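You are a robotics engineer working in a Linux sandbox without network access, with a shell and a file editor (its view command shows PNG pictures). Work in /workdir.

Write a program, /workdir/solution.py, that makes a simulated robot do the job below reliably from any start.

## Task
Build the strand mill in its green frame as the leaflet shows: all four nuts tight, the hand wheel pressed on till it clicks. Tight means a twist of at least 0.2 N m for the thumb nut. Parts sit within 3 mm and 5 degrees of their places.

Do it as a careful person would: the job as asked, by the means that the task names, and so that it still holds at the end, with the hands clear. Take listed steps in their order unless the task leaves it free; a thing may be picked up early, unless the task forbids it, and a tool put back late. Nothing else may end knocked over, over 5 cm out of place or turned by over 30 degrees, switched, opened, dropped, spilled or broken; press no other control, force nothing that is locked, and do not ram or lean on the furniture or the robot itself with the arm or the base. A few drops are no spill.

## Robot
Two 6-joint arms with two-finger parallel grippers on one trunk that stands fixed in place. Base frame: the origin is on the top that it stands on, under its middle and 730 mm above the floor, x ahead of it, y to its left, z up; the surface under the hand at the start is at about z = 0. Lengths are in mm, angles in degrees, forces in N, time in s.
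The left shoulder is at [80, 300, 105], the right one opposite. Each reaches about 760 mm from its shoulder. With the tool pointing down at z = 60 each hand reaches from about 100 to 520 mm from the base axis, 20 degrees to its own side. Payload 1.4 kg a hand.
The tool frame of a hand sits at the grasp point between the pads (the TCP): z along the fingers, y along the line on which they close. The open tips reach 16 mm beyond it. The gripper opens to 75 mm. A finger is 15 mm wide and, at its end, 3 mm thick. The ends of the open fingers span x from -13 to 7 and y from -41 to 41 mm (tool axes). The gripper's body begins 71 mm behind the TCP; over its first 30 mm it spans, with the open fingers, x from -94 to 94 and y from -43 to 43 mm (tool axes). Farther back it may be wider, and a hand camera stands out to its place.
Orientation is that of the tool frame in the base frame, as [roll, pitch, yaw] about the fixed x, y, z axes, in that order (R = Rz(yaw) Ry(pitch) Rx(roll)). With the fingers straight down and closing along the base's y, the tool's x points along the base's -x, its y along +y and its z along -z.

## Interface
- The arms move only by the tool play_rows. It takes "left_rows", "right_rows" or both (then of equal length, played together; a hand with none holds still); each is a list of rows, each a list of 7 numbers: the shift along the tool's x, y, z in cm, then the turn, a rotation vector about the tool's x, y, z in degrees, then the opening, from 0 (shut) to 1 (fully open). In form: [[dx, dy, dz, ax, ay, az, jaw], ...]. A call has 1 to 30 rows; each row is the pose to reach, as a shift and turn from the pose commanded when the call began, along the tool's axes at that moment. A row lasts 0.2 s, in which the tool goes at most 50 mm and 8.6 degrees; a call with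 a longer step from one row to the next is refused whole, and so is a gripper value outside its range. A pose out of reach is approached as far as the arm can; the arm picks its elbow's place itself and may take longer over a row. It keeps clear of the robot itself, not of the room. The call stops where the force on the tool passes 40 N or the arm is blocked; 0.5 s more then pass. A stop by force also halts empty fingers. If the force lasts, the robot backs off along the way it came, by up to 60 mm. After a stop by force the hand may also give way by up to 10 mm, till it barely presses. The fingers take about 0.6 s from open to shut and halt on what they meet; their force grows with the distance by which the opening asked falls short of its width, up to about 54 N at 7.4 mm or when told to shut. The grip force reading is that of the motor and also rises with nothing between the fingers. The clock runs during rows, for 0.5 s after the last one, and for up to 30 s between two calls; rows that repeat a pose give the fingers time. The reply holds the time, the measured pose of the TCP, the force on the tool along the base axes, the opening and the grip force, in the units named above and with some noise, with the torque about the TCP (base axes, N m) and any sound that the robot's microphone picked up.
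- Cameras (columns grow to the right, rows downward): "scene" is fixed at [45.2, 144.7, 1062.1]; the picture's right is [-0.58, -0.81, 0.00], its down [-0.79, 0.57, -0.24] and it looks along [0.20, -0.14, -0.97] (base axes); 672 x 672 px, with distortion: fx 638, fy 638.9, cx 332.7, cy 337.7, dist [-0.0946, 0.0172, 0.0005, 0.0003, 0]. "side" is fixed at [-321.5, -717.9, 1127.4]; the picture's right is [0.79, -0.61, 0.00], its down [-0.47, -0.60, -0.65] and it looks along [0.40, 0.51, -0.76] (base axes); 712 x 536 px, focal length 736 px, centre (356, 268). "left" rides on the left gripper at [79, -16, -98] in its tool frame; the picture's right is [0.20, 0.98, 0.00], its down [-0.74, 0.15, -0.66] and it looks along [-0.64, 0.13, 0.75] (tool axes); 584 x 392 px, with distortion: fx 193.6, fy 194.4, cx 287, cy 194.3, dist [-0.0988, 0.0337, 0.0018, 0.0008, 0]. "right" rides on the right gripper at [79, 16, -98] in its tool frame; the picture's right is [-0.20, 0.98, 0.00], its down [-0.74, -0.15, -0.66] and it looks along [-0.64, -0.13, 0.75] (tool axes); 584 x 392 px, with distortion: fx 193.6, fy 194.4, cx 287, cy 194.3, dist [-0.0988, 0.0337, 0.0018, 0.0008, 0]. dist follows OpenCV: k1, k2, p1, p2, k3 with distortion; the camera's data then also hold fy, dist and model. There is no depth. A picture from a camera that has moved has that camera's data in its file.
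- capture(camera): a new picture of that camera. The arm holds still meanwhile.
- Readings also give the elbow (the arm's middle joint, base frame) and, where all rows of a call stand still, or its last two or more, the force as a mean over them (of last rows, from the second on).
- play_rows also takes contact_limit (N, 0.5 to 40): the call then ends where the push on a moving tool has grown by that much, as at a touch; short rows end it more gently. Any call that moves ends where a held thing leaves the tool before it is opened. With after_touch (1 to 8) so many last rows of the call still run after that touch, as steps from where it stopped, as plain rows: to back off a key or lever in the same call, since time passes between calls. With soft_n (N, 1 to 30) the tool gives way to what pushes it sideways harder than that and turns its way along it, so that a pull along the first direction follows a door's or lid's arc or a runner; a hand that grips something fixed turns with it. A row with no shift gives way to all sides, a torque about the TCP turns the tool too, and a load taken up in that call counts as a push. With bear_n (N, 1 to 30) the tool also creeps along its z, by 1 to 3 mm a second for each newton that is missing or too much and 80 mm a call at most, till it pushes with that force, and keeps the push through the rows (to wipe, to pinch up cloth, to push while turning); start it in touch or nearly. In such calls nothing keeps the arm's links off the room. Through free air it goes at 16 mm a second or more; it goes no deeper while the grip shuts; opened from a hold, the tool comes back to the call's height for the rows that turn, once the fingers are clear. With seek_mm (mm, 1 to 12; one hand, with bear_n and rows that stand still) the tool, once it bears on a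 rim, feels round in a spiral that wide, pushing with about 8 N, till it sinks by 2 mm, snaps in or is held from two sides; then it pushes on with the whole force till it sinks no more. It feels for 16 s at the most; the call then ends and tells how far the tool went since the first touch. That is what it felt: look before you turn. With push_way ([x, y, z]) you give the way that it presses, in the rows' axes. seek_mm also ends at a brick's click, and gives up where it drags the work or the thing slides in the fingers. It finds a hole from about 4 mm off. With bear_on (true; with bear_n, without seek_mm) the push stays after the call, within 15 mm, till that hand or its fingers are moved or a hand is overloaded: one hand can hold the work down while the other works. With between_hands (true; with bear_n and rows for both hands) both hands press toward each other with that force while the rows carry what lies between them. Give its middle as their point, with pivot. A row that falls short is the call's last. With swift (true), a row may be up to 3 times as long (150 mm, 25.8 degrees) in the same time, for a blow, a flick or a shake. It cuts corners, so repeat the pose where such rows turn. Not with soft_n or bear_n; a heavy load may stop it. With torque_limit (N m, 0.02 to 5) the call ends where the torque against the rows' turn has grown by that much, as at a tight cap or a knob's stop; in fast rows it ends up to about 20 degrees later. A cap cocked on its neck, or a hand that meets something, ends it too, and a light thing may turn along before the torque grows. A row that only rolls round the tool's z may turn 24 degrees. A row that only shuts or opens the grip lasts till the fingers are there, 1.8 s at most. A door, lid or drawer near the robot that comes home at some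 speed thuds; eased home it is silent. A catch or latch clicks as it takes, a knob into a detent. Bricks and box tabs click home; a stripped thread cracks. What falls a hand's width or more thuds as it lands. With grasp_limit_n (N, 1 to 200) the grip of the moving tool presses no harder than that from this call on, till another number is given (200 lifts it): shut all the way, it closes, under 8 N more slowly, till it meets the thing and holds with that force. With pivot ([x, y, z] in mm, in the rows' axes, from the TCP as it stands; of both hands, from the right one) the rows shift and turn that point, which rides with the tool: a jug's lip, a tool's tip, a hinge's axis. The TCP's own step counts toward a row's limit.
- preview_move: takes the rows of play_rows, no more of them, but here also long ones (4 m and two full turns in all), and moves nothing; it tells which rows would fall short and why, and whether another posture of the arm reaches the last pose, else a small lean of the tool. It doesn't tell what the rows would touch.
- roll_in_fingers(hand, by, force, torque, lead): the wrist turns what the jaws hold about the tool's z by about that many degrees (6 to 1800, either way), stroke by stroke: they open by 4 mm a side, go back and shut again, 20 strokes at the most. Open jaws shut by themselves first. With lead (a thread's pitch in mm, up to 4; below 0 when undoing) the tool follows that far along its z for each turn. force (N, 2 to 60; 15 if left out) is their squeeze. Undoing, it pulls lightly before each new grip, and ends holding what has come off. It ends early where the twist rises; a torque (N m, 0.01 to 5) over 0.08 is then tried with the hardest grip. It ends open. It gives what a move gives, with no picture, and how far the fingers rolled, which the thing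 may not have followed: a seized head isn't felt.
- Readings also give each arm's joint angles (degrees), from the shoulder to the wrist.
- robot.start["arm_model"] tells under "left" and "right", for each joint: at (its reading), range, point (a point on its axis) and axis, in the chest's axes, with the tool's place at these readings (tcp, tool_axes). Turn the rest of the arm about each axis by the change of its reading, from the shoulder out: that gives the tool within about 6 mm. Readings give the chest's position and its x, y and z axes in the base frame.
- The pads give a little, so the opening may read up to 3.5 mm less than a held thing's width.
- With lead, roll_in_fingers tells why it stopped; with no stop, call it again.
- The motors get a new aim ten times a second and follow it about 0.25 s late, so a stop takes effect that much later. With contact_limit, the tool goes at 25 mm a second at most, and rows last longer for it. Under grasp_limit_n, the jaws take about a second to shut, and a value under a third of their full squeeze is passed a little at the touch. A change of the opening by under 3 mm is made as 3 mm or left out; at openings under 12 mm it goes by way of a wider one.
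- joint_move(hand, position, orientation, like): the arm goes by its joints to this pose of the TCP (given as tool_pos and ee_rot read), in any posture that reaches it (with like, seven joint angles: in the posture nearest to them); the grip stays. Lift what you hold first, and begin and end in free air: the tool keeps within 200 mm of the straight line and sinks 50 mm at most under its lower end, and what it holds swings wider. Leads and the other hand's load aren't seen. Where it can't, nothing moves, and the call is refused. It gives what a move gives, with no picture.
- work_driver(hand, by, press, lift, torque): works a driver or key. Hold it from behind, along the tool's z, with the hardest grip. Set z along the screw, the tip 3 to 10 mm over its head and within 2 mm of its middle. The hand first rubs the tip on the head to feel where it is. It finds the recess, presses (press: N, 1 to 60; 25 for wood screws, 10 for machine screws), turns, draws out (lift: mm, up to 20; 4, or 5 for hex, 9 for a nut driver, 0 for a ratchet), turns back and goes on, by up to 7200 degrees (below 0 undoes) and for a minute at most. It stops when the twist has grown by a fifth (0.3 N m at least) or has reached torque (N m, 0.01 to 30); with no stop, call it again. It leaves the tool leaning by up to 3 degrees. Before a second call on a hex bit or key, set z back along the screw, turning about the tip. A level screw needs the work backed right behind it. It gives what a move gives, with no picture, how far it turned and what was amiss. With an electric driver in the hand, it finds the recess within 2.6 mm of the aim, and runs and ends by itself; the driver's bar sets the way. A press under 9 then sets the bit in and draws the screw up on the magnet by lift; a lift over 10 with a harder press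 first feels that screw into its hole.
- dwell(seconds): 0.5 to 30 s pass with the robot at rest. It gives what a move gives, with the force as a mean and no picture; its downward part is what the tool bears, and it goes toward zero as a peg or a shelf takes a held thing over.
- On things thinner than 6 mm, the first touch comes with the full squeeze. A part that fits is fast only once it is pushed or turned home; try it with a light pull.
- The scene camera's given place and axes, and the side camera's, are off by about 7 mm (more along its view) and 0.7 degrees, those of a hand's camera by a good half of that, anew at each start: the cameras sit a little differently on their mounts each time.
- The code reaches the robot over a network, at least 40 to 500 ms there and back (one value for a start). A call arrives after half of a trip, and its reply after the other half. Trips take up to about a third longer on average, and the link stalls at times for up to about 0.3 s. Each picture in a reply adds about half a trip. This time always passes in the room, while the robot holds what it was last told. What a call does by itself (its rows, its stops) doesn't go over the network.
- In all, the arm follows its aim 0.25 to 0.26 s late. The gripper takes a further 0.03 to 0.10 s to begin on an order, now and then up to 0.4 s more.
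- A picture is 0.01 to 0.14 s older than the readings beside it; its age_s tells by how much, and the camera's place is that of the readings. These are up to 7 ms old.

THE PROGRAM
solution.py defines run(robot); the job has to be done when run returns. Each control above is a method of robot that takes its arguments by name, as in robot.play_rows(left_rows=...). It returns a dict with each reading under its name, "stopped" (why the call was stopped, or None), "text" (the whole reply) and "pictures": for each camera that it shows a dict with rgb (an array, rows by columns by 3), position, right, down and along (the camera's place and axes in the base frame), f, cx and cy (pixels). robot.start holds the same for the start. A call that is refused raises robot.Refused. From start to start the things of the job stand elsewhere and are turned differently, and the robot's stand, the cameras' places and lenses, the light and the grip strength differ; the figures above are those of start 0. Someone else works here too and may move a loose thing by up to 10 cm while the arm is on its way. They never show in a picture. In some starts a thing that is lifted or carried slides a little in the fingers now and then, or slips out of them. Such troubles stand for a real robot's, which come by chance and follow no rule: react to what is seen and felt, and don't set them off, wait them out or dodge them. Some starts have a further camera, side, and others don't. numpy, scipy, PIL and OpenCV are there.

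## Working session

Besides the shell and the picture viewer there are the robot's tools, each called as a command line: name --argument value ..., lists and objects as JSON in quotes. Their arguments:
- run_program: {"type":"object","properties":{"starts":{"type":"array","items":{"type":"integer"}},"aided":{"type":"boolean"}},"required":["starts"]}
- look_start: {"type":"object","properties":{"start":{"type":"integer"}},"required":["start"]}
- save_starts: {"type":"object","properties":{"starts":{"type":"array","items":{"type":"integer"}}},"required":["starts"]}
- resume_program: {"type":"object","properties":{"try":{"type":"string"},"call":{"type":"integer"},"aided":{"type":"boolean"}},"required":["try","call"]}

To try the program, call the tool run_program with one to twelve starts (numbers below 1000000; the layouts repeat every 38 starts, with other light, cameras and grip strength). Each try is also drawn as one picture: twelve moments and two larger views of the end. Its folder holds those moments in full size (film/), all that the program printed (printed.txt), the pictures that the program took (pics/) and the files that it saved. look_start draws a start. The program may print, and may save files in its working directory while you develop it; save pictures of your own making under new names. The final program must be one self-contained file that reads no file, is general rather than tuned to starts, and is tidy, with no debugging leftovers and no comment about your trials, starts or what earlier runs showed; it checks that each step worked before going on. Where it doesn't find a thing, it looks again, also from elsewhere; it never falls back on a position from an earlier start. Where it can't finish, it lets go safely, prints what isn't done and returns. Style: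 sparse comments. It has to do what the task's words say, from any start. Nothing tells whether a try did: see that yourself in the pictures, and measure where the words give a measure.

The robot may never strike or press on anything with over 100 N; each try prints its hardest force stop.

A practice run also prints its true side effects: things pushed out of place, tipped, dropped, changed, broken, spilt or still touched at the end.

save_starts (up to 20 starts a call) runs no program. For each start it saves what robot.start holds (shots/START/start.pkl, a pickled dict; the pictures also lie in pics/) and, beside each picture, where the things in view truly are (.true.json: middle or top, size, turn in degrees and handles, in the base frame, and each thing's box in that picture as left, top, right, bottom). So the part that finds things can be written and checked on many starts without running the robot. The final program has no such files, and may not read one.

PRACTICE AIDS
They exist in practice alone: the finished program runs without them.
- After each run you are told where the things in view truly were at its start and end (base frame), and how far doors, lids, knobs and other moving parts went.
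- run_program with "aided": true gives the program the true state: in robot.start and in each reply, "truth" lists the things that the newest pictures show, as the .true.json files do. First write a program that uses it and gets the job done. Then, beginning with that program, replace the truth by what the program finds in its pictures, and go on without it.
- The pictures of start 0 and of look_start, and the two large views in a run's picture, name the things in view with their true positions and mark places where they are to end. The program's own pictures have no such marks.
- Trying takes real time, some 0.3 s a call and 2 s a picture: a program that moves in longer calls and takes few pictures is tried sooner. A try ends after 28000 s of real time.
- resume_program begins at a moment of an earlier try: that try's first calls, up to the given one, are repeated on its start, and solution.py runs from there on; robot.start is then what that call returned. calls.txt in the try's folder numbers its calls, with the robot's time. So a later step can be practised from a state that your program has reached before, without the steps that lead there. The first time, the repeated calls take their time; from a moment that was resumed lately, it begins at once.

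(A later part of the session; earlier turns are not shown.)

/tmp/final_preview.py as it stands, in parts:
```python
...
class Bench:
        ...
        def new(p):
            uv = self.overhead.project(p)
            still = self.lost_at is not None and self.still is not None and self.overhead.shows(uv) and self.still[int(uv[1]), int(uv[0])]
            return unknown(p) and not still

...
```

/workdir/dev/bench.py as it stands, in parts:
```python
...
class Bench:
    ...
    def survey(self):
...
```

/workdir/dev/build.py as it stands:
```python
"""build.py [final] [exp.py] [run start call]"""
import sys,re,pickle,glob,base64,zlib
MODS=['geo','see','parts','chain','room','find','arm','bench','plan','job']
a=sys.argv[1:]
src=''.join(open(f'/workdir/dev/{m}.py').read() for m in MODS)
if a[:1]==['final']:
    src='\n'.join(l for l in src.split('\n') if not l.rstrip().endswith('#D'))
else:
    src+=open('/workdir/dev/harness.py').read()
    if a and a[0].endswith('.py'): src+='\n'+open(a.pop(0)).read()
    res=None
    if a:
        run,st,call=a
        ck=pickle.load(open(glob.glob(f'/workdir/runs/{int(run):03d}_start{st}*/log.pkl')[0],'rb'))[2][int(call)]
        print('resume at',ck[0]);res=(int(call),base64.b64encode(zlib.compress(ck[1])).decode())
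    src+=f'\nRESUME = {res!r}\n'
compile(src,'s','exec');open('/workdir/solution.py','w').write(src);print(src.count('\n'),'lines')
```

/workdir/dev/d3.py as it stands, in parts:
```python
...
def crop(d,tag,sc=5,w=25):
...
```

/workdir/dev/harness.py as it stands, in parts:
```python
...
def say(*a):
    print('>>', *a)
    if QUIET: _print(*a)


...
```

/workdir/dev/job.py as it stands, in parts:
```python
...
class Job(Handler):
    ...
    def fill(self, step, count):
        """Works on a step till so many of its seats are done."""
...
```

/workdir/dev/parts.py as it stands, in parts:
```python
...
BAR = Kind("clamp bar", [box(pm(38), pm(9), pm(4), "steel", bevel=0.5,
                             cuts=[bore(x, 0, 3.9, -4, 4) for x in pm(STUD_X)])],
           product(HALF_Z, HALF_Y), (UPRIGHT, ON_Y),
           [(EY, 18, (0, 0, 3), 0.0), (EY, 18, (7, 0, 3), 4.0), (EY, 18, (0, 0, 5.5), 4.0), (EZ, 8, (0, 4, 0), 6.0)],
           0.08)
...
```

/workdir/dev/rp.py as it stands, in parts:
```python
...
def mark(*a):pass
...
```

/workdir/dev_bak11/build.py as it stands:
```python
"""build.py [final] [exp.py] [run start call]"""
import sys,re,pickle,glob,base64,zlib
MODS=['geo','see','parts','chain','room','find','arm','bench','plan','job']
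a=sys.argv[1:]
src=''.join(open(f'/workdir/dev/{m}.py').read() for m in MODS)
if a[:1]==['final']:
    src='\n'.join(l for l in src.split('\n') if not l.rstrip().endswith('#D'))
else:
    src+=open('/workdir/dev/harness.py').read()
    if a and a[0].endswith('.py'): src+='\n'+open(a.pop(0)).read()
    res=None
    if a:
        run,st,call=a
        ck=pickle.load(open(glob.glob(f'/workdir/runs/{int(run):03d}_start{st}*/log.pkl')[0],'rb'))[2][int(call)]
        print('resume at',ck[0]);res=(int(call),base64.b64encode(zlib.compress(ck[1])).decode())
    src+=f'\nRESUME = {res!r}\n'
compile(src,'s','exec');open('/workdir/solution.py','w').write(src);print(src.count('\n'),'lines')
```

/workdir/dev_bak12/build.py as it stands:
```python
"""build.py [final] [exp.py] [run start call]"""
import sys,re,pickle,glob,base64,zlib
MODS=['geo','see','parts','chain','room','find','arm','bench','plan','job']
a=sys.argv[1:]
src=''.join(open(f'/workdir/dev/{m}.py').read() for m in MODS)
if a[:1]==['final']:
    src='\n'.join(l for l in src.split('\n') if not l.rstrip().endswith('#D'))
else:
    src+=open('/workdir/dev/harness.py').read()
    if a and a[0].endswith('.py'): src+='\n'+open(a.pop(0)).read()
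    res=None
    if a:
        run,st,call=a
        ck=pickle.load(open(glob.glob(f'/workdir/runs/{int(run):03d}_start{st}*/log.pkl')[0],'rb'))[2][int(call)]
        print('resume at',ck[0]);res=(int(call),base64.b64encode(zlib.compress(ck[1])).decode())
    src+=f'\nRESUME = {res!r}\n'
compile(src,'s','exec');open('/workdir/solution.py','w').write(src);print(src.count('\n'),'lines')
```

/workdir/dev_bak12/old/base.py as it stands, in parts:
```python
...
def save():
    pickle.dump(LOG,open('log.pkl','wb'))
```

View /workdir/m1.png

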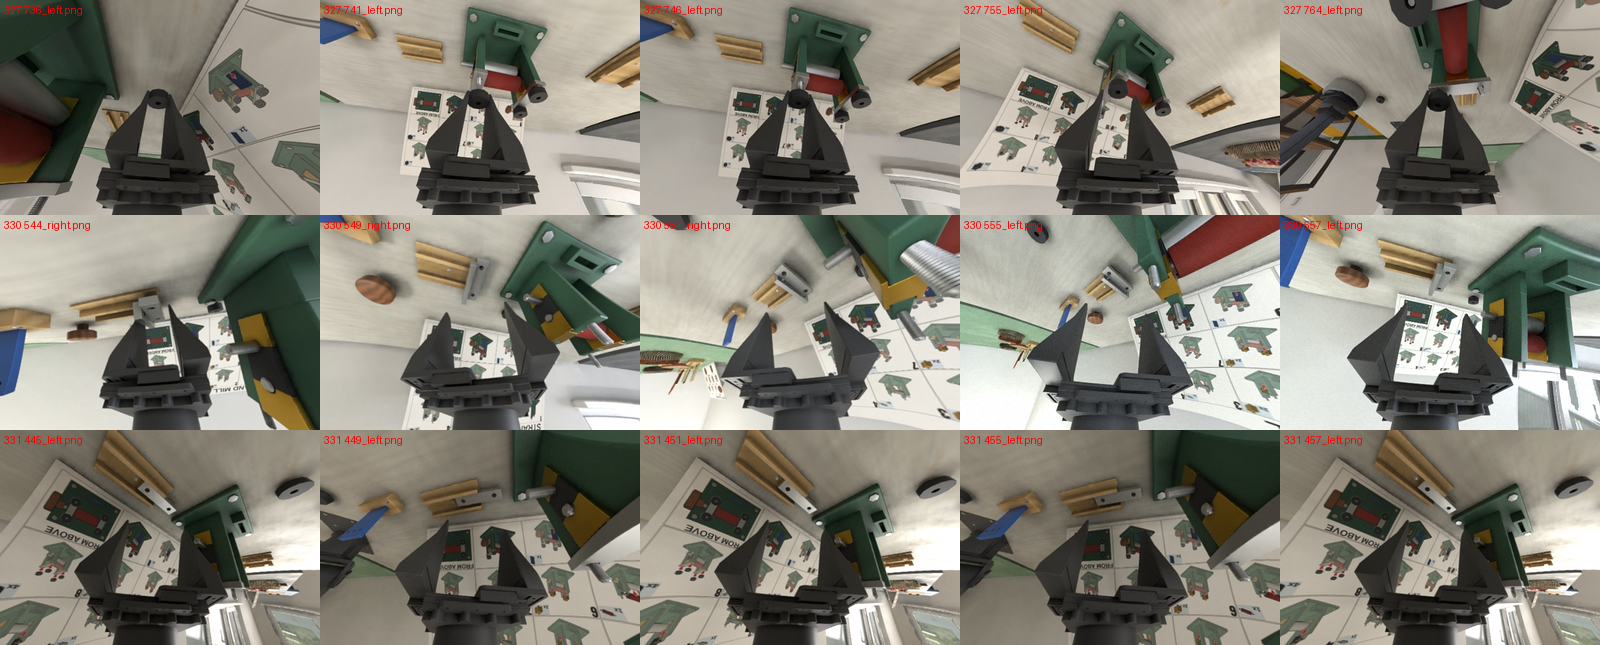

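```bash
cd /workdir; python3 - <<'EOF'
import glob
from PIL import Image, ImageDraw
W,H=265,200
sel={327:[727,730,733,736,741,746],330:[470,471,472,473,474,475,476,477,478,479,480,481,482,483,484,485,486,487,488,489,491,494,496,499,501,504,510,512,515,517,519,522,527,534,536,538,541,544,549],331:[397,400,402,404,407,410,416,418,420,425,427,431]}
ps=[]
for s,ns in sel.items():
    for n in ns: ps+=[(s,p) for p in glob.glob(f'/workdir/runs/059_start{s}/pics/{n:03d}_*t.png')]
m=Image.new('RGB',(6*W,(len(ps)+5)//6*H))
for k,(s,p) in enumerate(ps):
    im=Image.open(p).convert('RGB'); w,h=im.size
    im=im.crop((int(w*0.27),int(h*0.12),int(w*0.73),int(h*0.64))).resize((W,H),Image.LANCZOS)
    ImageDraw.Draw(im).text((4,4),f'{s} '+p.split('/')[-1],fill=(255,0,0))
    m.paste(im,(k%6*W,k//6*H))
m.save('/workdir/m1.png')
EOF
cat dev/harness.py
```

```text
# ================================================================ DEV HARNESS
import pickle, io, time, traceback, base64, zlib
np.set_printoptions(precision=2, suppress=True, linewidth=200)
LOG, NOTES = [], []
INJECT = []


def _named():
    out = {}
    for n, v in globals().items():
        if isinstance(v, (Kind, type)) and getattr(v, '__module__', None) == Kind.__module__ or n in ('FRAME', 'CRADLE', 'RACK', 'STAND', 'LEAFLET'):
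            out[n] = v
        if isinstance(v, Kind):
            out[n + '.solids'] = v.solids
    for k, h in enumerate(HOLDERS):
        out['H%d' % k] = h
    return out


def freeze(obj):
    names = {id(v): n for n, v in _named().items()}
    class P(pickle.Pickler):
        def persistent_id(s, o):
            if isinstance(o, Logged): return 'robot'
            if isinstance(o, Shot) and o is not getattr(obj, 'overhead', None): return 'none'
            if isinstance(o, Shot): return ('shot', cv2.imencode('.jpg', np.uint8(np.clip(o.rgb * 128, 0, 255)), [cv2.IMWRITE_JPEG_QUALITY, 93])[1], np.packbits(o.hidden), {k: v for k, v in o.__dict__.items() if k in ('T', 'focal', 'centre', 'dist', 'size')})
            return names.get(id(o))
    f = io.BytesIO(); P(f).dump(obj); return zlib.compress(f.getvalue(), 1)


def thaw(data, robot=None):
    names = _named(); names['robot'] = robot; names['none'] = None
    class U(pickle.Unpickler):
        def persistent_load(s, n):
            if isinstance(n, str): return names[n]
            o = Shot.__new__(Shot); o.__dict__.update(n[3]); o.rgb = np.float32(cv2.imdecode(n[1], -1)) / 128
            o.hidden = np.unpackbits(n[2])[:o.rgb[..., 0].size].reshape(o.rgb.shape[:2]) > 0
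            return o
    return U(io.BytesIO(zlib.decompress(data) if data[:1] == b'x' else data)).load()


class Logged:
    def __init__(s, robot, first=0):
        s.r, s.start, s.Refused, s.n = robot, robot.start, robot.Refused, first
        LOG.append((first, 'start', {}, s.slim(robot.start)))

    def slim(s, r):
        r = dict(r)
        r['pictures'] = {c: dict(p, rgb=cv2.imencode('.png', np.asarray(p['rgb']))[1]) for c, p in r['pictures'].items()}
        return r

    def inject(s, k):
        key = [a for a in k if a.endswith('_rows')][0]
        rows = np.array(k[key])
        if rows[-1, 6] > 0 or 'torque_limit' in k or np.abs(rows[:, :6]).max() < 0.8: return
        if INJECT[0] >= len(rows):
            INJECT[0] -= len(rows); return
        at = INJECT.pop(0); keep = INJECT[:]; INJECT.clear()
        gap = [l[3] for l in LOG if key[:-5] + '_finger_gap' in l[3]][-1][key[:-5] + '_finger_gap']
        rows = np.vstack([rows, [rows[-1]] * 3])[:min(at + 3, 27)]; at = len(rows) - 3
        rows[at:, 6] = min(1, (gap + 9) / 75)
        rows = np.vstack([rows, [rows[-1]] * 3])
        s.play_rows(**{key: rows.tolist()})
        r = s.play_rows(**{key: [[0] * 7] * 3})
        say('injected slip', s.n, 'gap', r[key[:-5] + '_finger_gap'], r[key[:-5] + '_tool_pos'])
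        INJECT[:] = keep
        return dict(r, stopped='injected: the held thing left the tool')

    def __getattr__(s, name):
        def call(**k):
            if name == 'play_rows' and INJECT:
                r = s.inject(k)
                if r: return r
            s.n += 1
            r = getattr(s.r, name)(**k)
            LOG.append((s.n, name, k, s.slim(r)))
            if r.get('stopped'): (print if 'torque_limit' in k else say)('!stopped', s.n, r['stopped'][:100])
            if r.get('heard'): say('!sound', s.n, r['heard'])
            return r
        return call


CHECK = {}


def mark(job, tag):
    CHECK[job.robot.n] = tag, freeze(job)
    print('#', job.robot.n, tag, 't=%.0f' % max(a.reply['time_s'] for a in job.arms))


def NOTE(tag, shot, fit):
    o = fit.outline
    if len(o.points) and hasattr(o, 'trust'):
        NOTES.append((getattr(shot, 'n', LOG[-1][0]), tag, shot.pixels(carry(fit.T, o.points)).astype(np.float32), o.trust.astype(np.float16), o.miss(shot, fit.T).astype(np.float16), fit.T))


def TRUE(job, arm, name, near, shoot=True):
    """true pose of the named thing nearest to a mill point, in mill axes"""
    if shoot: arm.look()
    ts = LOG[-1][3].get('truth') or []
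    for r in [LOG[-1][3]] + [l[3] for l in LOG]:
        for t in r.get('truth') or []:
            if 'frame' in t['name']: job.__dict__.setdefault('_frame', t)
    best = None
    F = job.__dict__.get('_F')
    if F is None: return None
    for t in ts:
        if name in t['name']:
            p = carry(inv(F), t['centre'])
            if best is None or norm(p - near) < norm(best[0] - near): best = p, t['yaw'], t['tilt'], {k: v for k, v in t.items() if k not in ('name', 'centre', 'size', 'yaw', 'tilt', 'foot_top_z', 'box')}
    return best


_run = globals().get('run')


_print = print
OUT = io.StringIO()


def print(*a, **k):
    _print(*a, **k, file=OUT if QUIET else None)


QUIET = False


def say(*a):
    print('>>', *a)
    if QUIET: _print(*a)


def run(robot):
    global QUIET
    QUIET = True
    t0 = time.process_time()
    robot = Logged(robot, RESUME[0] if RESUME else 0)
    try:
        if RESUME:
            job = thaw(zlib.decompress(base64.b64decode(RESUME[1])), robot)
            experiment(job)
        elif 'experiment' in globals():
            experiment(Job(robot))
        else:
            _run(robot)
    except Exception:
        print(traceback.format_exc()); say(robot.n, traceback.format_exc()[-260:])
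    say('calls', robot.n, 'cpu %.0f' % (time.process_time() - t0))
    open('out.txt', 'w').write(OUT.getvalue())
    pickle.dump((LOG, NOTES, CHECK), open('log.pkl', 'wb'))
```

View /workdir/m1.png

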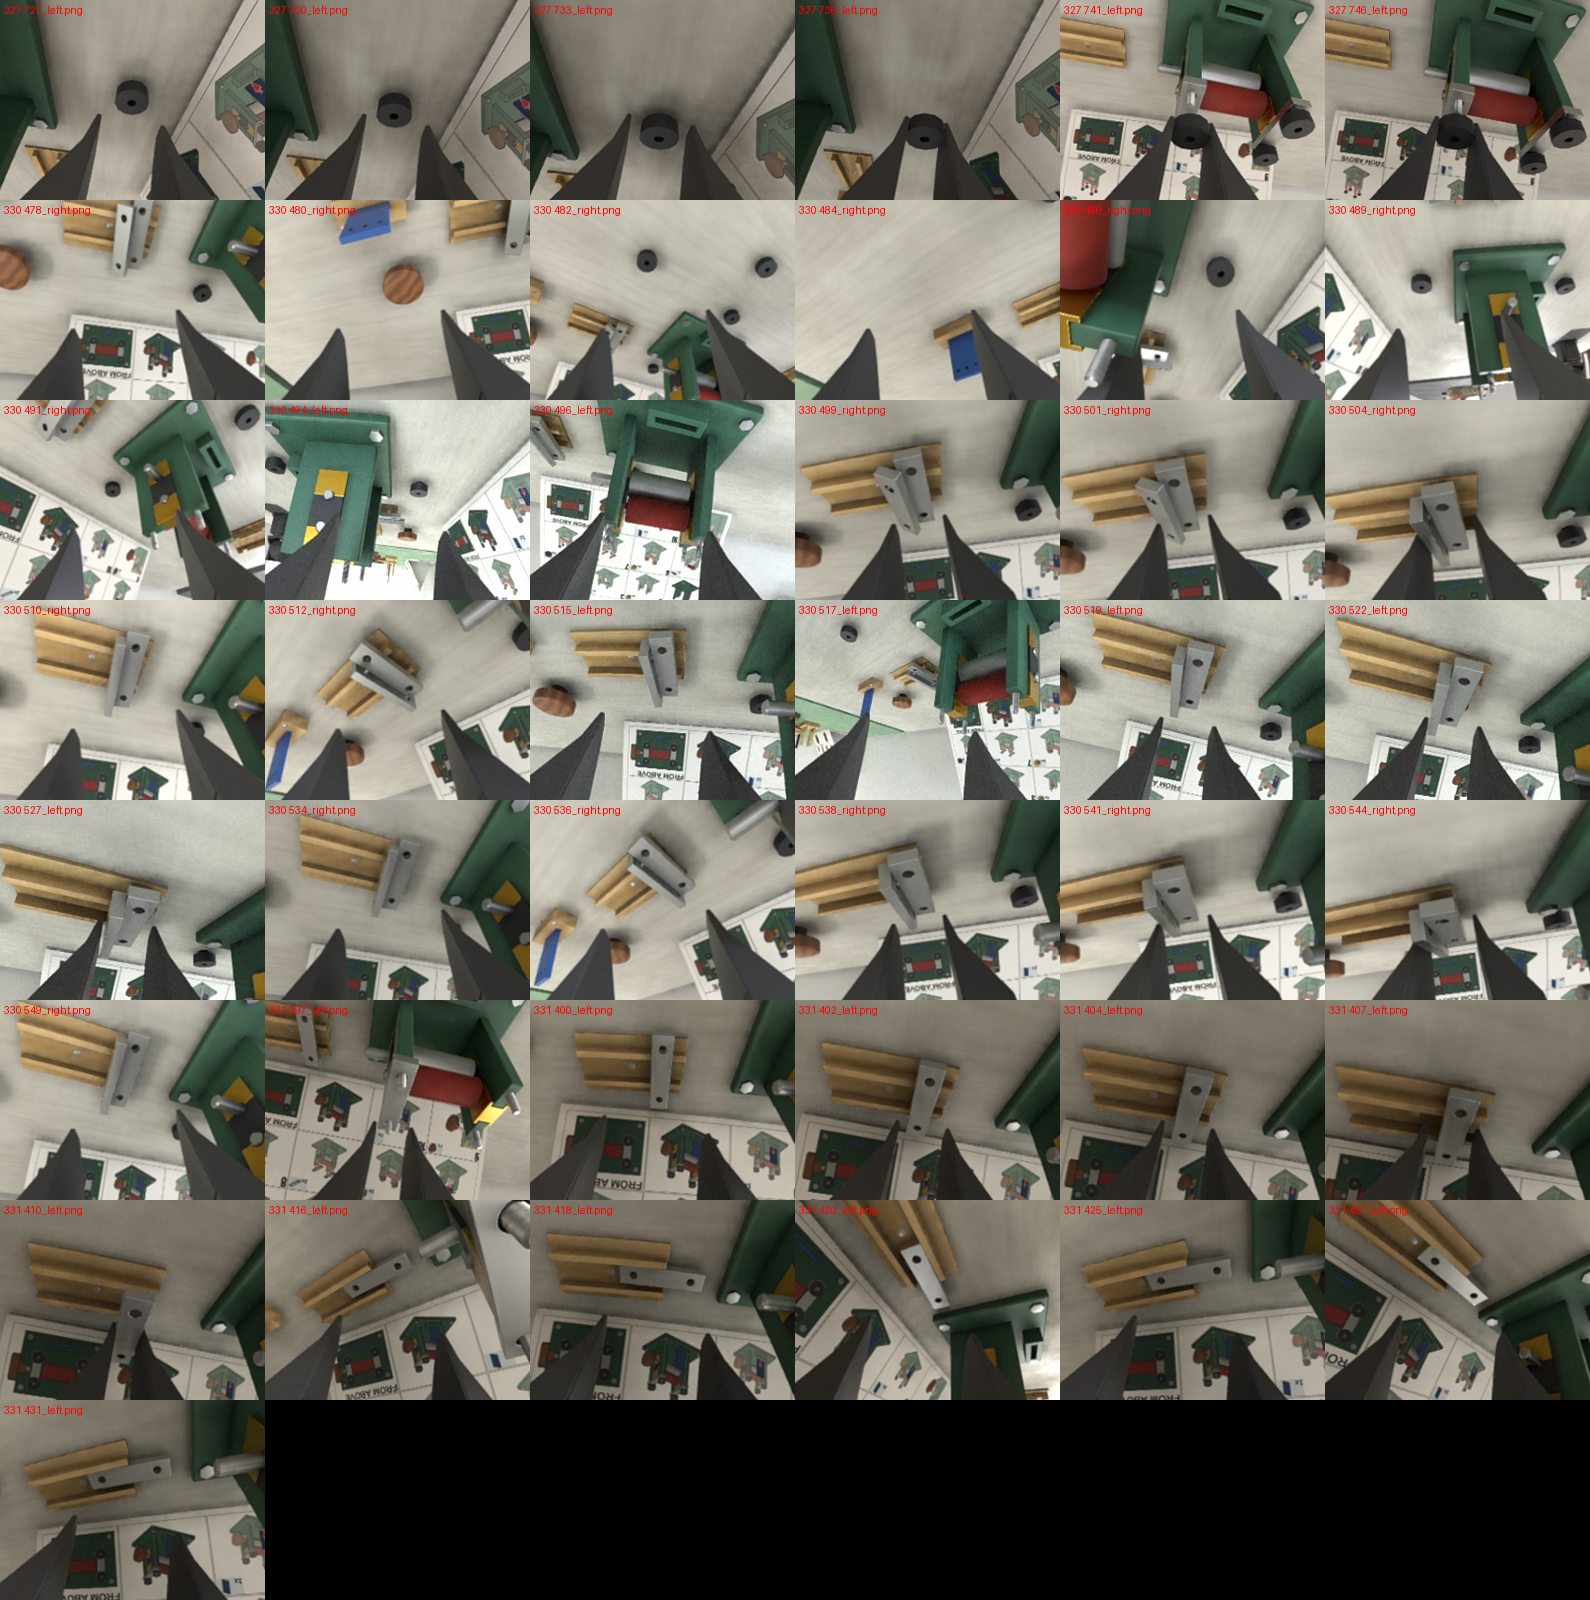

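```bash
cd /workdir/dev; cat > x9.py <<'EOF'
class Enough(Exception):
    pass


def experiment(job):
    advance, state = job.advance, {'t': None}
    def limited(step):
        if step[0].kind is BAR:
            state['t'] = state['t'] or time.process_time()
            if time.process_time() - state['t'] > LIMIT:
                raise Enough()
            mark(job, 'bar')
        return advance(step)
    try:
        if not RESUME:
            job.survey()
            mark(job,'surveyed')
        for step in job.steps[:6]:
            for count in range(1, len(step) + 1):
                Job.advance = lambda self, step: limited(step)
                job.fill(step, count)
    except (Trouble, Enough) as t:
        say('GAVE UP',t)
    finally:
        say('done',sum(s.done for st in job.steps for s in st),'of 10')
LIMIT = 170
EOF
python3 build.py x9.py; cat find.py
```

```text
2633 lines

# ---------------------------------------------------------------- finding things that stand on the table

ASKEW = 14.0
SHEET_LEAN = pose(R=rot(EY * 28))
LEAFLET = [prism([(-6, 0), (195, 0), (195, 30), (150, 272), (136, 272)], -213, 213, "steel", axis=1)]


def placed(solids, T):
    return [Solid(carry(T, s.points), s.paint, s.bevel, placed(s.cuts, T)) for s in solids]


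class Holder:
    """A wooden holder with the parts that lie on it at first."""

    def __init__(self, solids, paint, height, parts, span):
        self.solids, self.paint, self.height, self.parts, self.span = solids, paint, height, parts, span
        self.full = solids + [s for kind, T in parts for s in placed(kind.solids, T)]


HOLDERS = (Holder(CRADLE, "red", 25, [(STEEL, pose((-32, 0, 25))), (RED, pose((32, 0, 25)))], 360),
           Holder(STAND, "blue", 55, [(GUIDE, pose((0, 0, 46)))], 180),
           Holder(RACK, "wood", 10, [(BAR, pose((0, y, 18))) for y in pm(29)], 180))


def blobs(shot, paint, z, least, most, allowed):
    """Middles, on the plane z, of patches of a paint that are between so many mm thick; the thickest first."""
    mask = ((shot.masks[paint] > 0.4) & ~shot.hidden).astype(np.uint8)
    mask = cv2.morphologyEx(mask, cv2.MORPH_CLOSE, np.ones((3, 3), np.uint8))
    depth = cv2.GaussianBlur(cv2.distanceTransform(mask, cv2.DIST_L2, 5), (0, 0), 1)
    rows, columns = np.nonzero((depth == cv2.dilate(depth, np.ones((7, 7)))) & (depth > 1.2))
    points = shot.on_plane(np.c_[columns, rows], z)
    thick = depth[rows, columns] * carry(inv(shot.T), points)[:, 2] / shot.focal[0]
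    out = []
    for k in np.argsort(-thick):
        if least < thick[k] < most and allowed(points[k]) and all(norm(points[k] - p) > 14 for p in out):
            out.append(points[k])
    return out


def table_doubt(T, mm=12, degrees=10, loose=1.0):
    """The twists of a thing that stands on the table, or that may be so much looser in its height and tilt."""
    upright = pose(R=T[:3, :3].T)
    return adjoint(upright) @ np.diag([mm, mm, min(2 * loose, 8), 0.5 * loose, 0.5 * loose, degrees])


def guesses(shot, solids, rest, point, yaws, reach, middle=(0, 0, 0)):
    """Level poses near the ray to a point, as (gain, share, pose), by how well they cover their paints."""
    view = inv(shot.T)
    point = shot.on_plane(shot.project(point), carry(rest, middle)[2])
    pixels = int(reach * shot.focal[0] / max(carry(view, point)[2], 40)) + 2
    for yaw in yaws:
        T = flat(*point[:2], 0, yaw) @ flat(-middle[0], -middle[1]) @ rest
        gain, share, moved = cover(shot, solids, view @ T, pixels)
        anchor = carry(T, middle)
        yield gain, share, shifted(T, shot.on_plane(shot.pixels(carry(moved, middle)), anchor[2]) - anchor)


def settle_on(shot, solids, T, reaches, others=(), loose=1.0):
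    """Fits a thing that stands level, or lies askew; the fit gets its pose and a merit."""
    fit = Fit(shot, [(solids, inv(shot.T) @ T)] + list(others), 0, table_doubt(T, loose=loose), reaches)
    fit.place, fit.askew = shot.T @ fit.T, loose == ASKEW
    if not fit.askew:
        spot = shot.on_plane(shot.pixels(fit.T[:3, 3]), T[2, 3])
        fit.place = pose(spot, rot(EZ * rotvec(fit.place @ inv(T))[2]) @ T[:3, :3])
    fit.share = cover(shot, solids, fit.T, 0)[1]
    fit.merit = fit.count * (1 - 0.12 / max(fit.score, 0.12)) * ramp(fit.share, 0, 0.15)
    return fit


def best_fit(shot, solids, rest, points, yaws, reach, tries=3, others=(), loose=1.0, middle=(0, 0, 0)):
    starts = []
    for _, share, T in sorted((g for p in points for g in guesses(shot, solids, rest, p, yaws, reach, middle)),
                              key=lambda g: -g[0]):
        if share > 0.05 and len(starts) < tries and all(
                norm(T[:3, 3] - S[:3, 3]) > 25 or 20 < norm(rotvec(T @ inv(S))) % 180 < 160 or yaws[-1] > 180
                and norm(rotvec(T @ inv(S))) > 20 for S in starts):
            starts.append(T)
    if solids is STEEL.solids:  # its bright stripe may pass for an edge
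        starts += [T @ pose(EX * x) for T in starts[:2] for x in pm(7)]
    near = starts and shot.focal[0] > 0.7 * norm(starts[0][:3, 3] - shot.T[:3, 3])
    reaches = (6, 4, 3, 2) if near or len(solids) > 2 else (3, 2, 2)
    fits = [settle_on(shot, solids, T, (8,) * (loose == ASKEW) + reaches, others, loose) for T in starts]
    return max(fits, key=lambda f: f.merit, default=None)


def leaflet_merit(shot, places):
    """The leaflet shows as three rows of four pictures with clear gutters; places are rows of x, y and heading."""
    marks = carry(SHEET_LEAN, [(0, y + dy, z + dz) for y in (-151, -50, 50, 151) for z in (36, 124, 212)
                               for dy, dz in ((0, 0), (-46, 5), (46, 5), (0, 45))])
    light = cv2.GaussianBlur(shot.rgb.mean(2), (0, 0), 1.5)
    paper = cv2.morphologyEx(light, cv2.MORPH_CLOSE, np.ones((51, 51), np.uint8))
    ink = cv2.GaussianBlur(np.clip(1 - light / (paper + 0.01), 0, 0.4), (0, 0), 2.5)
    out = []
    for part in np.array_split(places, len(places) // 2000 + 1):
        c, s = np.cos(np.radians(part[:, 2:])), np.sin(np.radians(part[:, 2:]))
        p = np.stack([part[:, :1] + c * marks[:, 0] - s * marks[:, 1], part[:, 1:2] + s * marks[:, 0] + c * marks[:, 1],
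                      marks[:, 2] + 0 * c], -1)
        uv = shot.project(p)
        column, row = np.clip(uv.round().astype(int), 0, shot.size - 1).transpose(2, 0, 1)
        seen = (shot.shows(uv) & ~shot.hidden[row, column]).reshape(len(p), 12, 4)
        dark = ink[row, column].reshape(len(p), 12, 4)
        gutter = (dark * seen)[..., 1:].sum(2) / np.maximum(seen[..., 1:].sum(2), 1)
        out.append((np.clip(dark[..., 0] - gutter - 0.08, -0.12, 0.12) * seen[..., 0] * (seen.sum(2) > 2)).sum(1))
    return np.concatenate(out)


def find_leaflet(shots):
    places = np.mgrid[70:330:12, -330:330:12, -28:29:7].reshape(3, -1).T.astype(float)
    places = places[np.argsort(-sum(leaflet_merit(shot, places) for shot in shots))[:20]]
    places = (places[:, None] + np.mgrid[-8:9:4, -8:9:4, -4:5:2].reshape(3, -1).T).reshape(-1, 3)
    merits = sum(leaflet_merit(shot, places) for shot in shots)
    x, y, yaw = places[merits.argmax()]
    return flat(x, y, 0, yaw), merits.max()


def find_holder(shot, holder, allowed):
    points = blobs(shot, holder.paint, holder.height, 2.5, 36, allowed)
    middle = next((s.middle for s in holder.full if s.paint == holder.paint and holder.paint != "wood"), np.zeros(3))
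    return best_fit(shot, holder.full, np.eye(4), points[:8], range(0, holder.span, 15), 35, middle=middle, loose=2)


# For each paint: the height and least and most thickness of its patches, and the paints that look like it.
PATCHES = {"brass": (13, 4, 22, ("wood", "brown")), "black": (12, 5, 22, ("steel",)),
           "brown": (25, 10, 36, ("wood", "brass")), "red": (15, 7, 22, ()), "blue": (5, 8, 28, ()),
           "steel": (8, 0, 0, PAINTS)}


def busy_spots(shot, z, allowed, count=14):
    """Places on the plane z with the most edges round them that nothing known accounts for."""
    busy = cv2.GaussianBlur(norm(shot.edges, axis=2) ** 3 * ~shot.hidden, (0, 0), 8)
    rows, columns = np.nonzero((busy == cv2.dilate(busy, np.ones((9, 9)))) & (busy > 0.04))
    out = []
    for point in shot.on_plane(np.c_[columns, rows], z)[np.argsort(-busy[rows, columns])]:
        if len(out) < count and allowed(point) and all(norm(point - p) > 30 for p in out):
            out.append(point)
    return out


def unchanged(shot, earlier):
    """Where two shots of a fixed camera both show the same, for some way round."""
    change = np.abs(cv2.GaussianBlur(shot.rgb - earlier.rgb, (0, 0), 1)).max(2) > 0.1
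    return cv2.dilate(np.uint8(change | shot.hidden | earlier.hidden), np.ones((13, 13), np.uint8)) == 0


def ribs(shot, T):
    """Evidence, for or against, of a groove in the upper face of a standing brass block, given in the camera."""
    eye, across = unit(inv(T)[:3, 3]), np.arange(-6.5, 7)
    points = np.array([(x, y, 13 * np.sign(eye[2])) for x in across for y in range(-4, 5, 2)])
    light = np.log(shot.colours(shot.pixels(carry(T, points)).reshape(-1, 5, 2)).mean((1, 2)) + 0.05)
    ripple = np.std(light - np.polyval(np.polyfit(across, light, 1), across))
    return np.clip(np.log(ripple / 0.058 + 0.01), -2, 2) * ramp(abs(eye[2]), 0.2, 0.5)


def bore_miss(shot, T):
    """How far from its middle the near face of a nut, given in the camera, is darkest."""
    spots = np.mgrid[-4.5:4.6:0.5, -4.5:4.6:0.5, 0:1].reshape(3, -1).T
    disc = np.c_[np.vstack([ring(0, 0, 2.8, 12), ring(0, 0, 1.4, 6)]), np.full(18, 8 * np.sign(inv(T)[2, 3]))]
    light = shot.colours(shot.pixels(carry(T, spots[:, None] + disc))).mean((1, 2))
    return norm(spots[light.argmin()]) if light.min() < 0.75 * np.median(light) else 0.0


def hub_way(shot, T):
    """Which way, in the camera, the hub of a wheel points, if its dark bore shows against its disc."""
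    disc = silhouette(shot, [(WHEEL.solids[:1], T)]) & ~shot.hidden
    disc = cv2.erode(np.uint8(disc), np.ones((7, 7), np.uint8)) > 0
    light = cv2.GaussianBlur(shot.rgb.mean(2), (0, 0), 1)
    if disc.sum() > 400 and light[disc].min() < 0.35 * np.median(light[disc]):
        rows, columns = np.nonzero(disc & (light < 0.45 * np.median(light[disc])))
        ray = shot.rays((np.median(columns), np.median(rows)))
        aside = ray * (ray @ T[:3, 3]) - T[:3, 3]
        return unit(aside - ray * np.sqrt(max(24.5 ** 2 - aside @ aside, 0)))


def weigh(shot, fit, kind, odds):
    fit.kind, fit.odds, fit.merit = kind, odds, fit.merit * odds
    if kind is BRASS and abs(fit.place[2, 2]) > 0.9:
        fit.merit *= np.exp(0.6 * min(0, ribs(shot, fit.T) * fit.place[2, 2]))
    if kind is NUT and norm(fit.T[:3, 3]) < 1.4 * shot.focal[0]:
        fit.merit *= 1 - 0.6 * ramp(bore_miss(shot, fit.T), 1.1, 2.3)
    hub = hub_way(shot, fit.T) if kind is WHEEL else None
    if hub is not None and -hub @ fit.T[:3, 2] < 0.97:
        fit.merit *= 0.3
    return fit


def plausible(fit, astray):
    if fit.kind.paint == "steel":
        return fit.score > 0.17 and fit.share > 0.35
    return fit.score > {BRASS: 0.2, WHEEL: 0.35}.get(fit.kind, 0.42 if astray else 0.6) and fit.share > 0.12


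def identify(shot, kinds, point, reach, things, tumbled=False, hunches=()):
    """Fits of the part at a point among known things, the likeliest first."""
    fits, others = [], [(solids, inv(shot.T) @ T) for solids, T in things]
    room = Room([(solids, T, 0.0) for solids, T in things])
    nearest = min(hull(solids).distance(carry(inv(T), point)[None], 200) for solids, T in things)
    for kind in kinds:
        usual = 2 if kind is BRASS else 1
        ways = [(rest, 1.0, 1.0 if k < usual else 0.6 if kind is BAR else 0.85)
                for k, rest in enumerate(kind.rests) if tumbled or k < usual]
        if tumbled and nearest < kind.size + 5:
            ways += [(shifted(rest, EZ * 11), ASKEW, odds ** 3 * 0.85) for rest, _, odds in ways]
        for rest, loose, odds in ways:
            yaws = kind.yaws(rest, 15 if kind.size < 35 else 10)
            fit = best_fit(shot, kind.solids, rest, [point], yaws, reach, 4, others, loose)
            if fit:
                gap = room.distance(kind.solids, fit.place[None])[0]
                fits.append((kind, odds * (1 - 0.6 * tumbled * (ramp(gap, 3, 7) + ramp(gap, -1.5, -3))), fit))
        for T in (T for other, T in hunches if other is kind):
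            if norm(np.cross(T[:3, 3] - shot.T[:3, 3], unit(point - shot.T[:3, 3]))) < reach + kind.size:
                T = shot.T @ cover(shot, kind.solids, inv(shot.T) @ T, 8)[2]
                fits.append((kind, 0.95, settle_on(shot, kind.solids, T, (6, 4, 3, 2), others, ASKEW)))
    if tumbled and kinds == [WHEEL] and fits:
        T = max((fit for _, _, fit in fits), key=lambda f: f.merit).T
        hub = hub_way(shot, T)
        if hub is not None:
            across = unit(np.cross(hub, EX))
            T = shot.T @ pose(T[:3, 3], np.column_stack([across, np.cross(across, hub), -hub]))
            fits.append((WHEEL, 0.7, settle_on(shot, WHEEL.solids, T, (6, 4, 3, 2), others, ASKEW)))
    for kind, odds, fit in fits:
        weigh(shot, fit, kind, odds)
    return sorted((fit for _, _, fit in fits), key=lambda f: -f.merit)
```

run_program --starts '[333,330,331,328]' --aided true

```text
start 333: the program ran to its end; ended at 531 s after 371 calls; force stops 0; side effects: none; picture: runs/060_start333/film.png
truly, at the start (base frame, mm): brass bearing block middle [165.0, 49.0, 13.0], turned 89.0 degrees; black spacer block middle [422.0, 197.0, 16.0], turned 99.0 degrees; brass bearing block middle [291.0, 164.0, 13.0], turned -55.0 degrees; brass bearing block middle [483.0, 237.0, 13.0], turned 103.0 degrees; black spacer block middle [212.0, -45.0, 16.0], turned 162.0 degrees; brass bearing block middle [451.0, 117.0, 13.0], turned -88.0 degrees; steel roller middle [253.0, 334.0, 25.0], turned 0.0 degrees; red rubber roller middle [317.0, 345.0, 25.0], turned 0.0 degrees; clamp bar middle [365.0, -146.0, 18.0], turned -90.0 degrees; clamp bar middle [365.0, -204.0, 18.0], turned -90.0 degrees; blue strand guide middle [335.0, -310.0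, 46.0], turned -90.0 degrees; thumb nut middle [503.0, -290.0, 8.0], turned -101.0 degrees; thumb nut middle [159.0, -109.0, 8.0], turned 0.0 degrees; thumb nut middle [479.0, -396.0, 8.0], turned 44.0 degrees; thumb nut middle [458.0, -83.0, 8.0], turned -173.0 degrees; wooden hand wheel middle [219.0, -421.0, 16.0], turned -84.0 degrees
truly, at the end (base frame, mm): brass bearing block middle [335.0, -35.0, 58.0], turned -90.0 degrees; black spacer block middle [335.0, 55.0, 87.0], turned 90.0 degrees; brass bearing block middle [335.0, -35.0, 115.0], turned -90.0 degrees; brass bearing block middle [335.0, 55.0, 58.0], turned 90.0 degrees; black spacer block middle [335.0, -35.0, 87.0], turned 90.0 degrees; brass bearing block middle [335.0, 55.0, 115.0], turned -90.0 degrees; steel roller middle [335.0, -1.0, 71.0], turned 0.0 degrees; red rubber roller middle [335.0, 9.0, 102.0], turned 180.0 degrees; clamp bar middle [335.0, 56.0, 133.0], turned -90.0 degrees; clamp bar middle [334.0, -34.0, 133.0], turned -90.0 degrees; blue strand guide middle [335.0, -310.0, 46.0], turned -90.0 degrees; thumb nut middle [503.0, -290.0, 8.0], turned -101.0 degrees; thumb nut middle [159.0, -109.0, 8.0], turned 0.0 degrees; thumb nut middle [479.0, -396.0, 8.0], turned 44.0 degrees; thumb nut middle [458.0, -83.0, 8.0], turned -173.0 degrees; wooden hand wheel middle [219.0, -421.0, 16.0], turned -84.0 degrees
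done 10 of 10
calls 371 cpu 32

start 330: the program ran to its end; ended at 675 s after 457 calls; force stops 0; side effects: none; picture: runs/060_start330/film.png
truly, at the start (base frame, mm): brass bearing block middle [458.0, 34.0, 13.0], turned 125.0 degrees; black spacer block middle [183.0, 191.0, 16.0], turned 167.0 degrees; brass bearing block middle [396.0, 122.0, 13.0], turned -85.0 degrees; brass bearing block middle [236.0, 121.0, 13.0], turned 172.0 degrees; black spacer block middle [408.0, 388.0, 16.0], turned 28.0 degrees; brass bearing block middle [467.0, 203.0, 13.0], turned -108.0 degrees; steel roller middle [253.0, 334.0, 25.0], turned 0.0 degrees; red rubber roller middle [317.0, 345.0, 25.0], turned 0.0 degrees; clamp bar middle [365.0, -146.0, 18.0], turned -90.0 degrees; clamp bar middle [365.0, -204.0, 18.0], turned -90.0 degrees; blue strand guide middle [335.0, -310.0, 46.0], turned -90.0 degrees; thumb nut middle [225.0, 1.0, 8.0], turned 21.0 degrees; thumb nut middle [216.0, -166.0, 8.0], turned 130.0 degrees; thumb nut middle [139.0, -29.0, 8.0], turned 72.0 degrees; thumb nut middle [425.0, -29.0, 8.0], turned 75.0 degrees; wooden hand wheel middle [427.0, -293.0, 16.0], turned 177.0 degrees
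truly, at the end (base frame, mm): brass bearing block middle [335.0, -35.0, 58.0], turned 90.0 degrees; black spacer block middle [335.0, 55.0, 87.0], turned -90.0 degrees; brass bearing block middle [335.0, -35.0, 115.0], turned -90.0 degrees; brass bearing block middle [335.0, 55.0, 58.0], turned -90.0 degrees; black spacer block middle [335.0, -35.0, 87.0], turned 90.0 degrees; brass bearing block middle [335.0, 55.0, 115.0], turned -90.0 degrees; steel roller middle [335.0, -1.0, 71.0], turned 180.0 degrees; red rubber roller middle [335.0, 10.0, 102.0], turned 180.0 degrees; clamp bar middle [335.0, 54.0, 133.0], turned -90.0 degrees; clamp bar middle [335.0, -35.0, 133.0], turned -90.0 degrees; blue strand guide middle [335.0, -310.0, 46.0], turned -90.0 degrees; thumb nut middle [225.0, 1.0, 8.0], turned 21.0 degrees; thumb nut middle [216.0, -166.0, 8.0], turned 130.0 degrees; thumb nut middle [139.0, -29.0, 8.0], turned 72.0 degrees; thumb nut middle [425.0, -29.0, 8.0], turned 75.0 degrees; wooden hand wheel middle [427.0, -293.0, 16.0], turned 177.0 degrees
set down brass block [-150.69  109.88] -3 88
rocked left spacer block 3 25 0.9 202
!stopped 221 stopped in row 11 (left hand): the held thing left the tool; the commanded pose is now the measured 
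!sound 221 thud
TROUBLE 221 the left arm stopped in row 11 (left hand): the held thing left the tool; the commanded po
forget spacer block [126.21  74.85 259.3 ] 221
part spacer block [148.66 -64.25   9.35] 142 0.0 0.87 0.78 224
TROUBLE 235 there is no way to take a spacer block
slid spacer block 254 [-3.04  0.25  2.38  0.02 -0.27  0.13]
set down spacer block [   2.82 -412.91] 1 263
slid spacer block 283 [ 2.01  0.06  3.43  0.16 -2.69 -0.13]
done 10 of 10
calls 457 cpu 84

start 331: the program ran to its end; ended at 486 s after 392 calls; force stops 0; side effects: none; picture: runs/060_start331/film.png
truly, at the start (base frame, mm): brass bearing block middle [432.0, 369.0, 13.0], turned -52.0 degrees; black spacer block middle [459.0, 220.0, 16.0], turned 76.0 degrees; brass bearing block middle [420.0, 294.0, 13.0], turned -161.0 degrees; brass bearing block middle [306.0, 471.0, 13.0], turned 17.0 degrees; black spacer block middle [543.0, 229.0, 16.0], turned -110.0 degrees; brass bearing block middle [508.0, 276.0, 13.0], turned -162.0 degrees; steel roller middle [557.0, 411.0, 25.0], turned -45.0 degrees; red rubber roller middle [610.0, 373.0, 25.0], turned -45.0 degrees; clamp bar middle [296.0, -8.0, 18.0], turned -135.0 degrees; clamp bar middle [255.0, -49.0, 18.0], turned -135.0 degrees; blue strand guide middle [159.0, -103.0, 46.0], turned -135.0 degrees; thumb nut middle [277.0, 192.0, 8.0], turned 5.0 degrees; thumb nut middle [244.0, 257.0, 8.0], turned 42.0 degrees; thumb nut middle [66.0, -139.0, 8.0], turned 12.0 degrees; thumb nut middle [309.0, 293.0, 8.0], turned 123.0 degrees; wooden hand wheel middle [119.0, 59.0, 16.0], turned 131.0 degrees
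truly, at the end (base frame, mm): brass bearing block middle [417.0, 156.0, 58.0], turned -135.0 degrees; black spacer block middle [354.0, 92.0, 87.0], turned 45.0 degrees; brass bearing block middle [417.0, 155.0, 115.0], turned -135.0 degrees; brass bearing block middle [354.0, 92.0, 58.0], turned -135.0 degrees; black spacer block middle [417.0, 155.0, 87.0], turned -135.0 degrees; brass bearing block middle [354.0, 92.0, 115.0], turned -135.0 degrees; steel roller middle [377.0, 116.0, 71.0], turned 135.0 degrees; red rubber roller middle [386.0, 124.0, 102.0], turned 135.0 degrees; clamp bar middle [416.0, 156.0, 133.0], turned -134.0 degrees; clamp bar middle [354.0, 91.0, 133.0], turned -135.0 degrees; blue strand guide middle [159.0, -103.0, 46.0], turned -135.0 degrees; thumb nut middle [277.0, 192.0, 8.0], turned 5.0 degrees; thumb nut middle [244.0, 257.0, 8.0], turned 42.0 degrees; thumb nut middle [66.0, -139.0, 8.0], turned 12.0 degrees; thumb nut middle [309.0, 293.0, 8.0], turned 123.0 degrees; wooden hand wheel middle [119.0, 59.0, 16.0], turned 131.0 degrees
rocked lower right brass block 3 58 1.0 67
slid spacer block 159 [-3.46  0.02  0.12  0.06  0.03  0.29]
!stopped 295 stopped in row 4 (left hand): the held thing left the tool; the commanded pose is now the measured o
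TROUBLE 295 the left arm stopped in row 4 (left hand): the held thing left the tool; the commanded pos
forget brass block [-95.77 147.25  43.07] 295
part brass block [-93.6  144.11  13.  ] -21 -1.0 0.73 0.35 299
done 10 of 10
calls 392 cpu 36

start 328: the program ran to its end; ended at 501 s after 362 calls; force stops 0; side effects: none; picture: runs/060_start328/film.png
truly, at the start (base frame, mm): brass bearing block middle [423.0, 180.0, 13.0], turned 98.0 degrees; black spacer block middle [182.0, 83.0, 16.0], turned 158.0 degrees; brass bearing block middle [296.0, 152.0, 13.0], turned -96.0 degrees; brass bearing block middle [447.0, 339.0, 13.0], turned 18.0 degrees; black spacer block middle [447.0, 114.0, 16.0], turned 84.0 degrees; brass bearing block middle [257.0, 226.0, 13.0], turned -59.0 degrees; steel roller middle [253.0, 334.0, 25.0], turned 0.0 degrees; red rubber roller middle [317.0, 345.0, 25.0], turned 0.0 degrees; clamp bar middle [365.0, -146.0, 18.0], turned -90.0 degrees; clamp bar middle [365.0, -204.0, 18.0], turned -90.0 degrees; blue strand guide middle [335.0, -310.0, 46.0], turned -90.0 degrees; thumb nut middle [450.0, -19.0, 8.0], turned -88.0 degrees; thumb nut middle [237.0, -157.0, 8.0], turned -36.0 degrees; thumb nut middle [228.0, -339.0, 8.0], turned -42.0 degrees; thumb nut middle [332.0, -432.0, 8.0], turned -87.0 degrees; wooden hand wheel middle [144.0, -144.0, 16.0], turned -176.0 degrees
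truly, at the end (base frame, mm): brass bearing block middle [335.0, -35.0, 58.0], turned 90.0 degrees; black spacer block middle [335.0, -35.0, 87.0], turned 90.0 degrees; brass bearing block middle [335.0, -35.0, 115.0], turned -90.0 degrees; brass bearing block middle [335.0, 55.0, 58.0], turned 90.0 degrees; black spacer block middle [335.0, 55.0, 87.0], turned 90.0 degrees; brass bearing block middle [335.0, 55.0, 115.0], turned -90.0 degrees; steel roller middle [335.0, -1.0, 71.0], turned 0.0 degrees; red rubber roller middle [335.0, 9.0, 102.0], turned 180.0 degrees; clamp bar middle [334.0, 54.0, 133.0], turned -90.0 degrees; clamp bar middle [335.0, -36.0, 133.0], turned -90.0 degrees; blue strand guide middle [335.0, -310.0, 46.0], turned -90.0 degrees; thumb nut middle [450.0, -19.0, 8.0], turned -88.0 degrees; thumb nut middle [237.0, -157.0, 8.0], turned -36.0 degrees; thumb nut middle [228.0, -339.0, 8.0], turned -42.0 degrees; thumb nut middle [332.0, -432.0, 8.0], turned -87.0 degrees; wooden hand wheel middle [144.0, -144.0, 16.0], turned -176.0 degrees
slid out steel roller tilt 61 [ 0.4 -1.6 -1. ] 128
peck left spacer block [0. 0.] [0.47 0.19] 1.0 153
done 10 of 10
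calls 362 cpu 35
```

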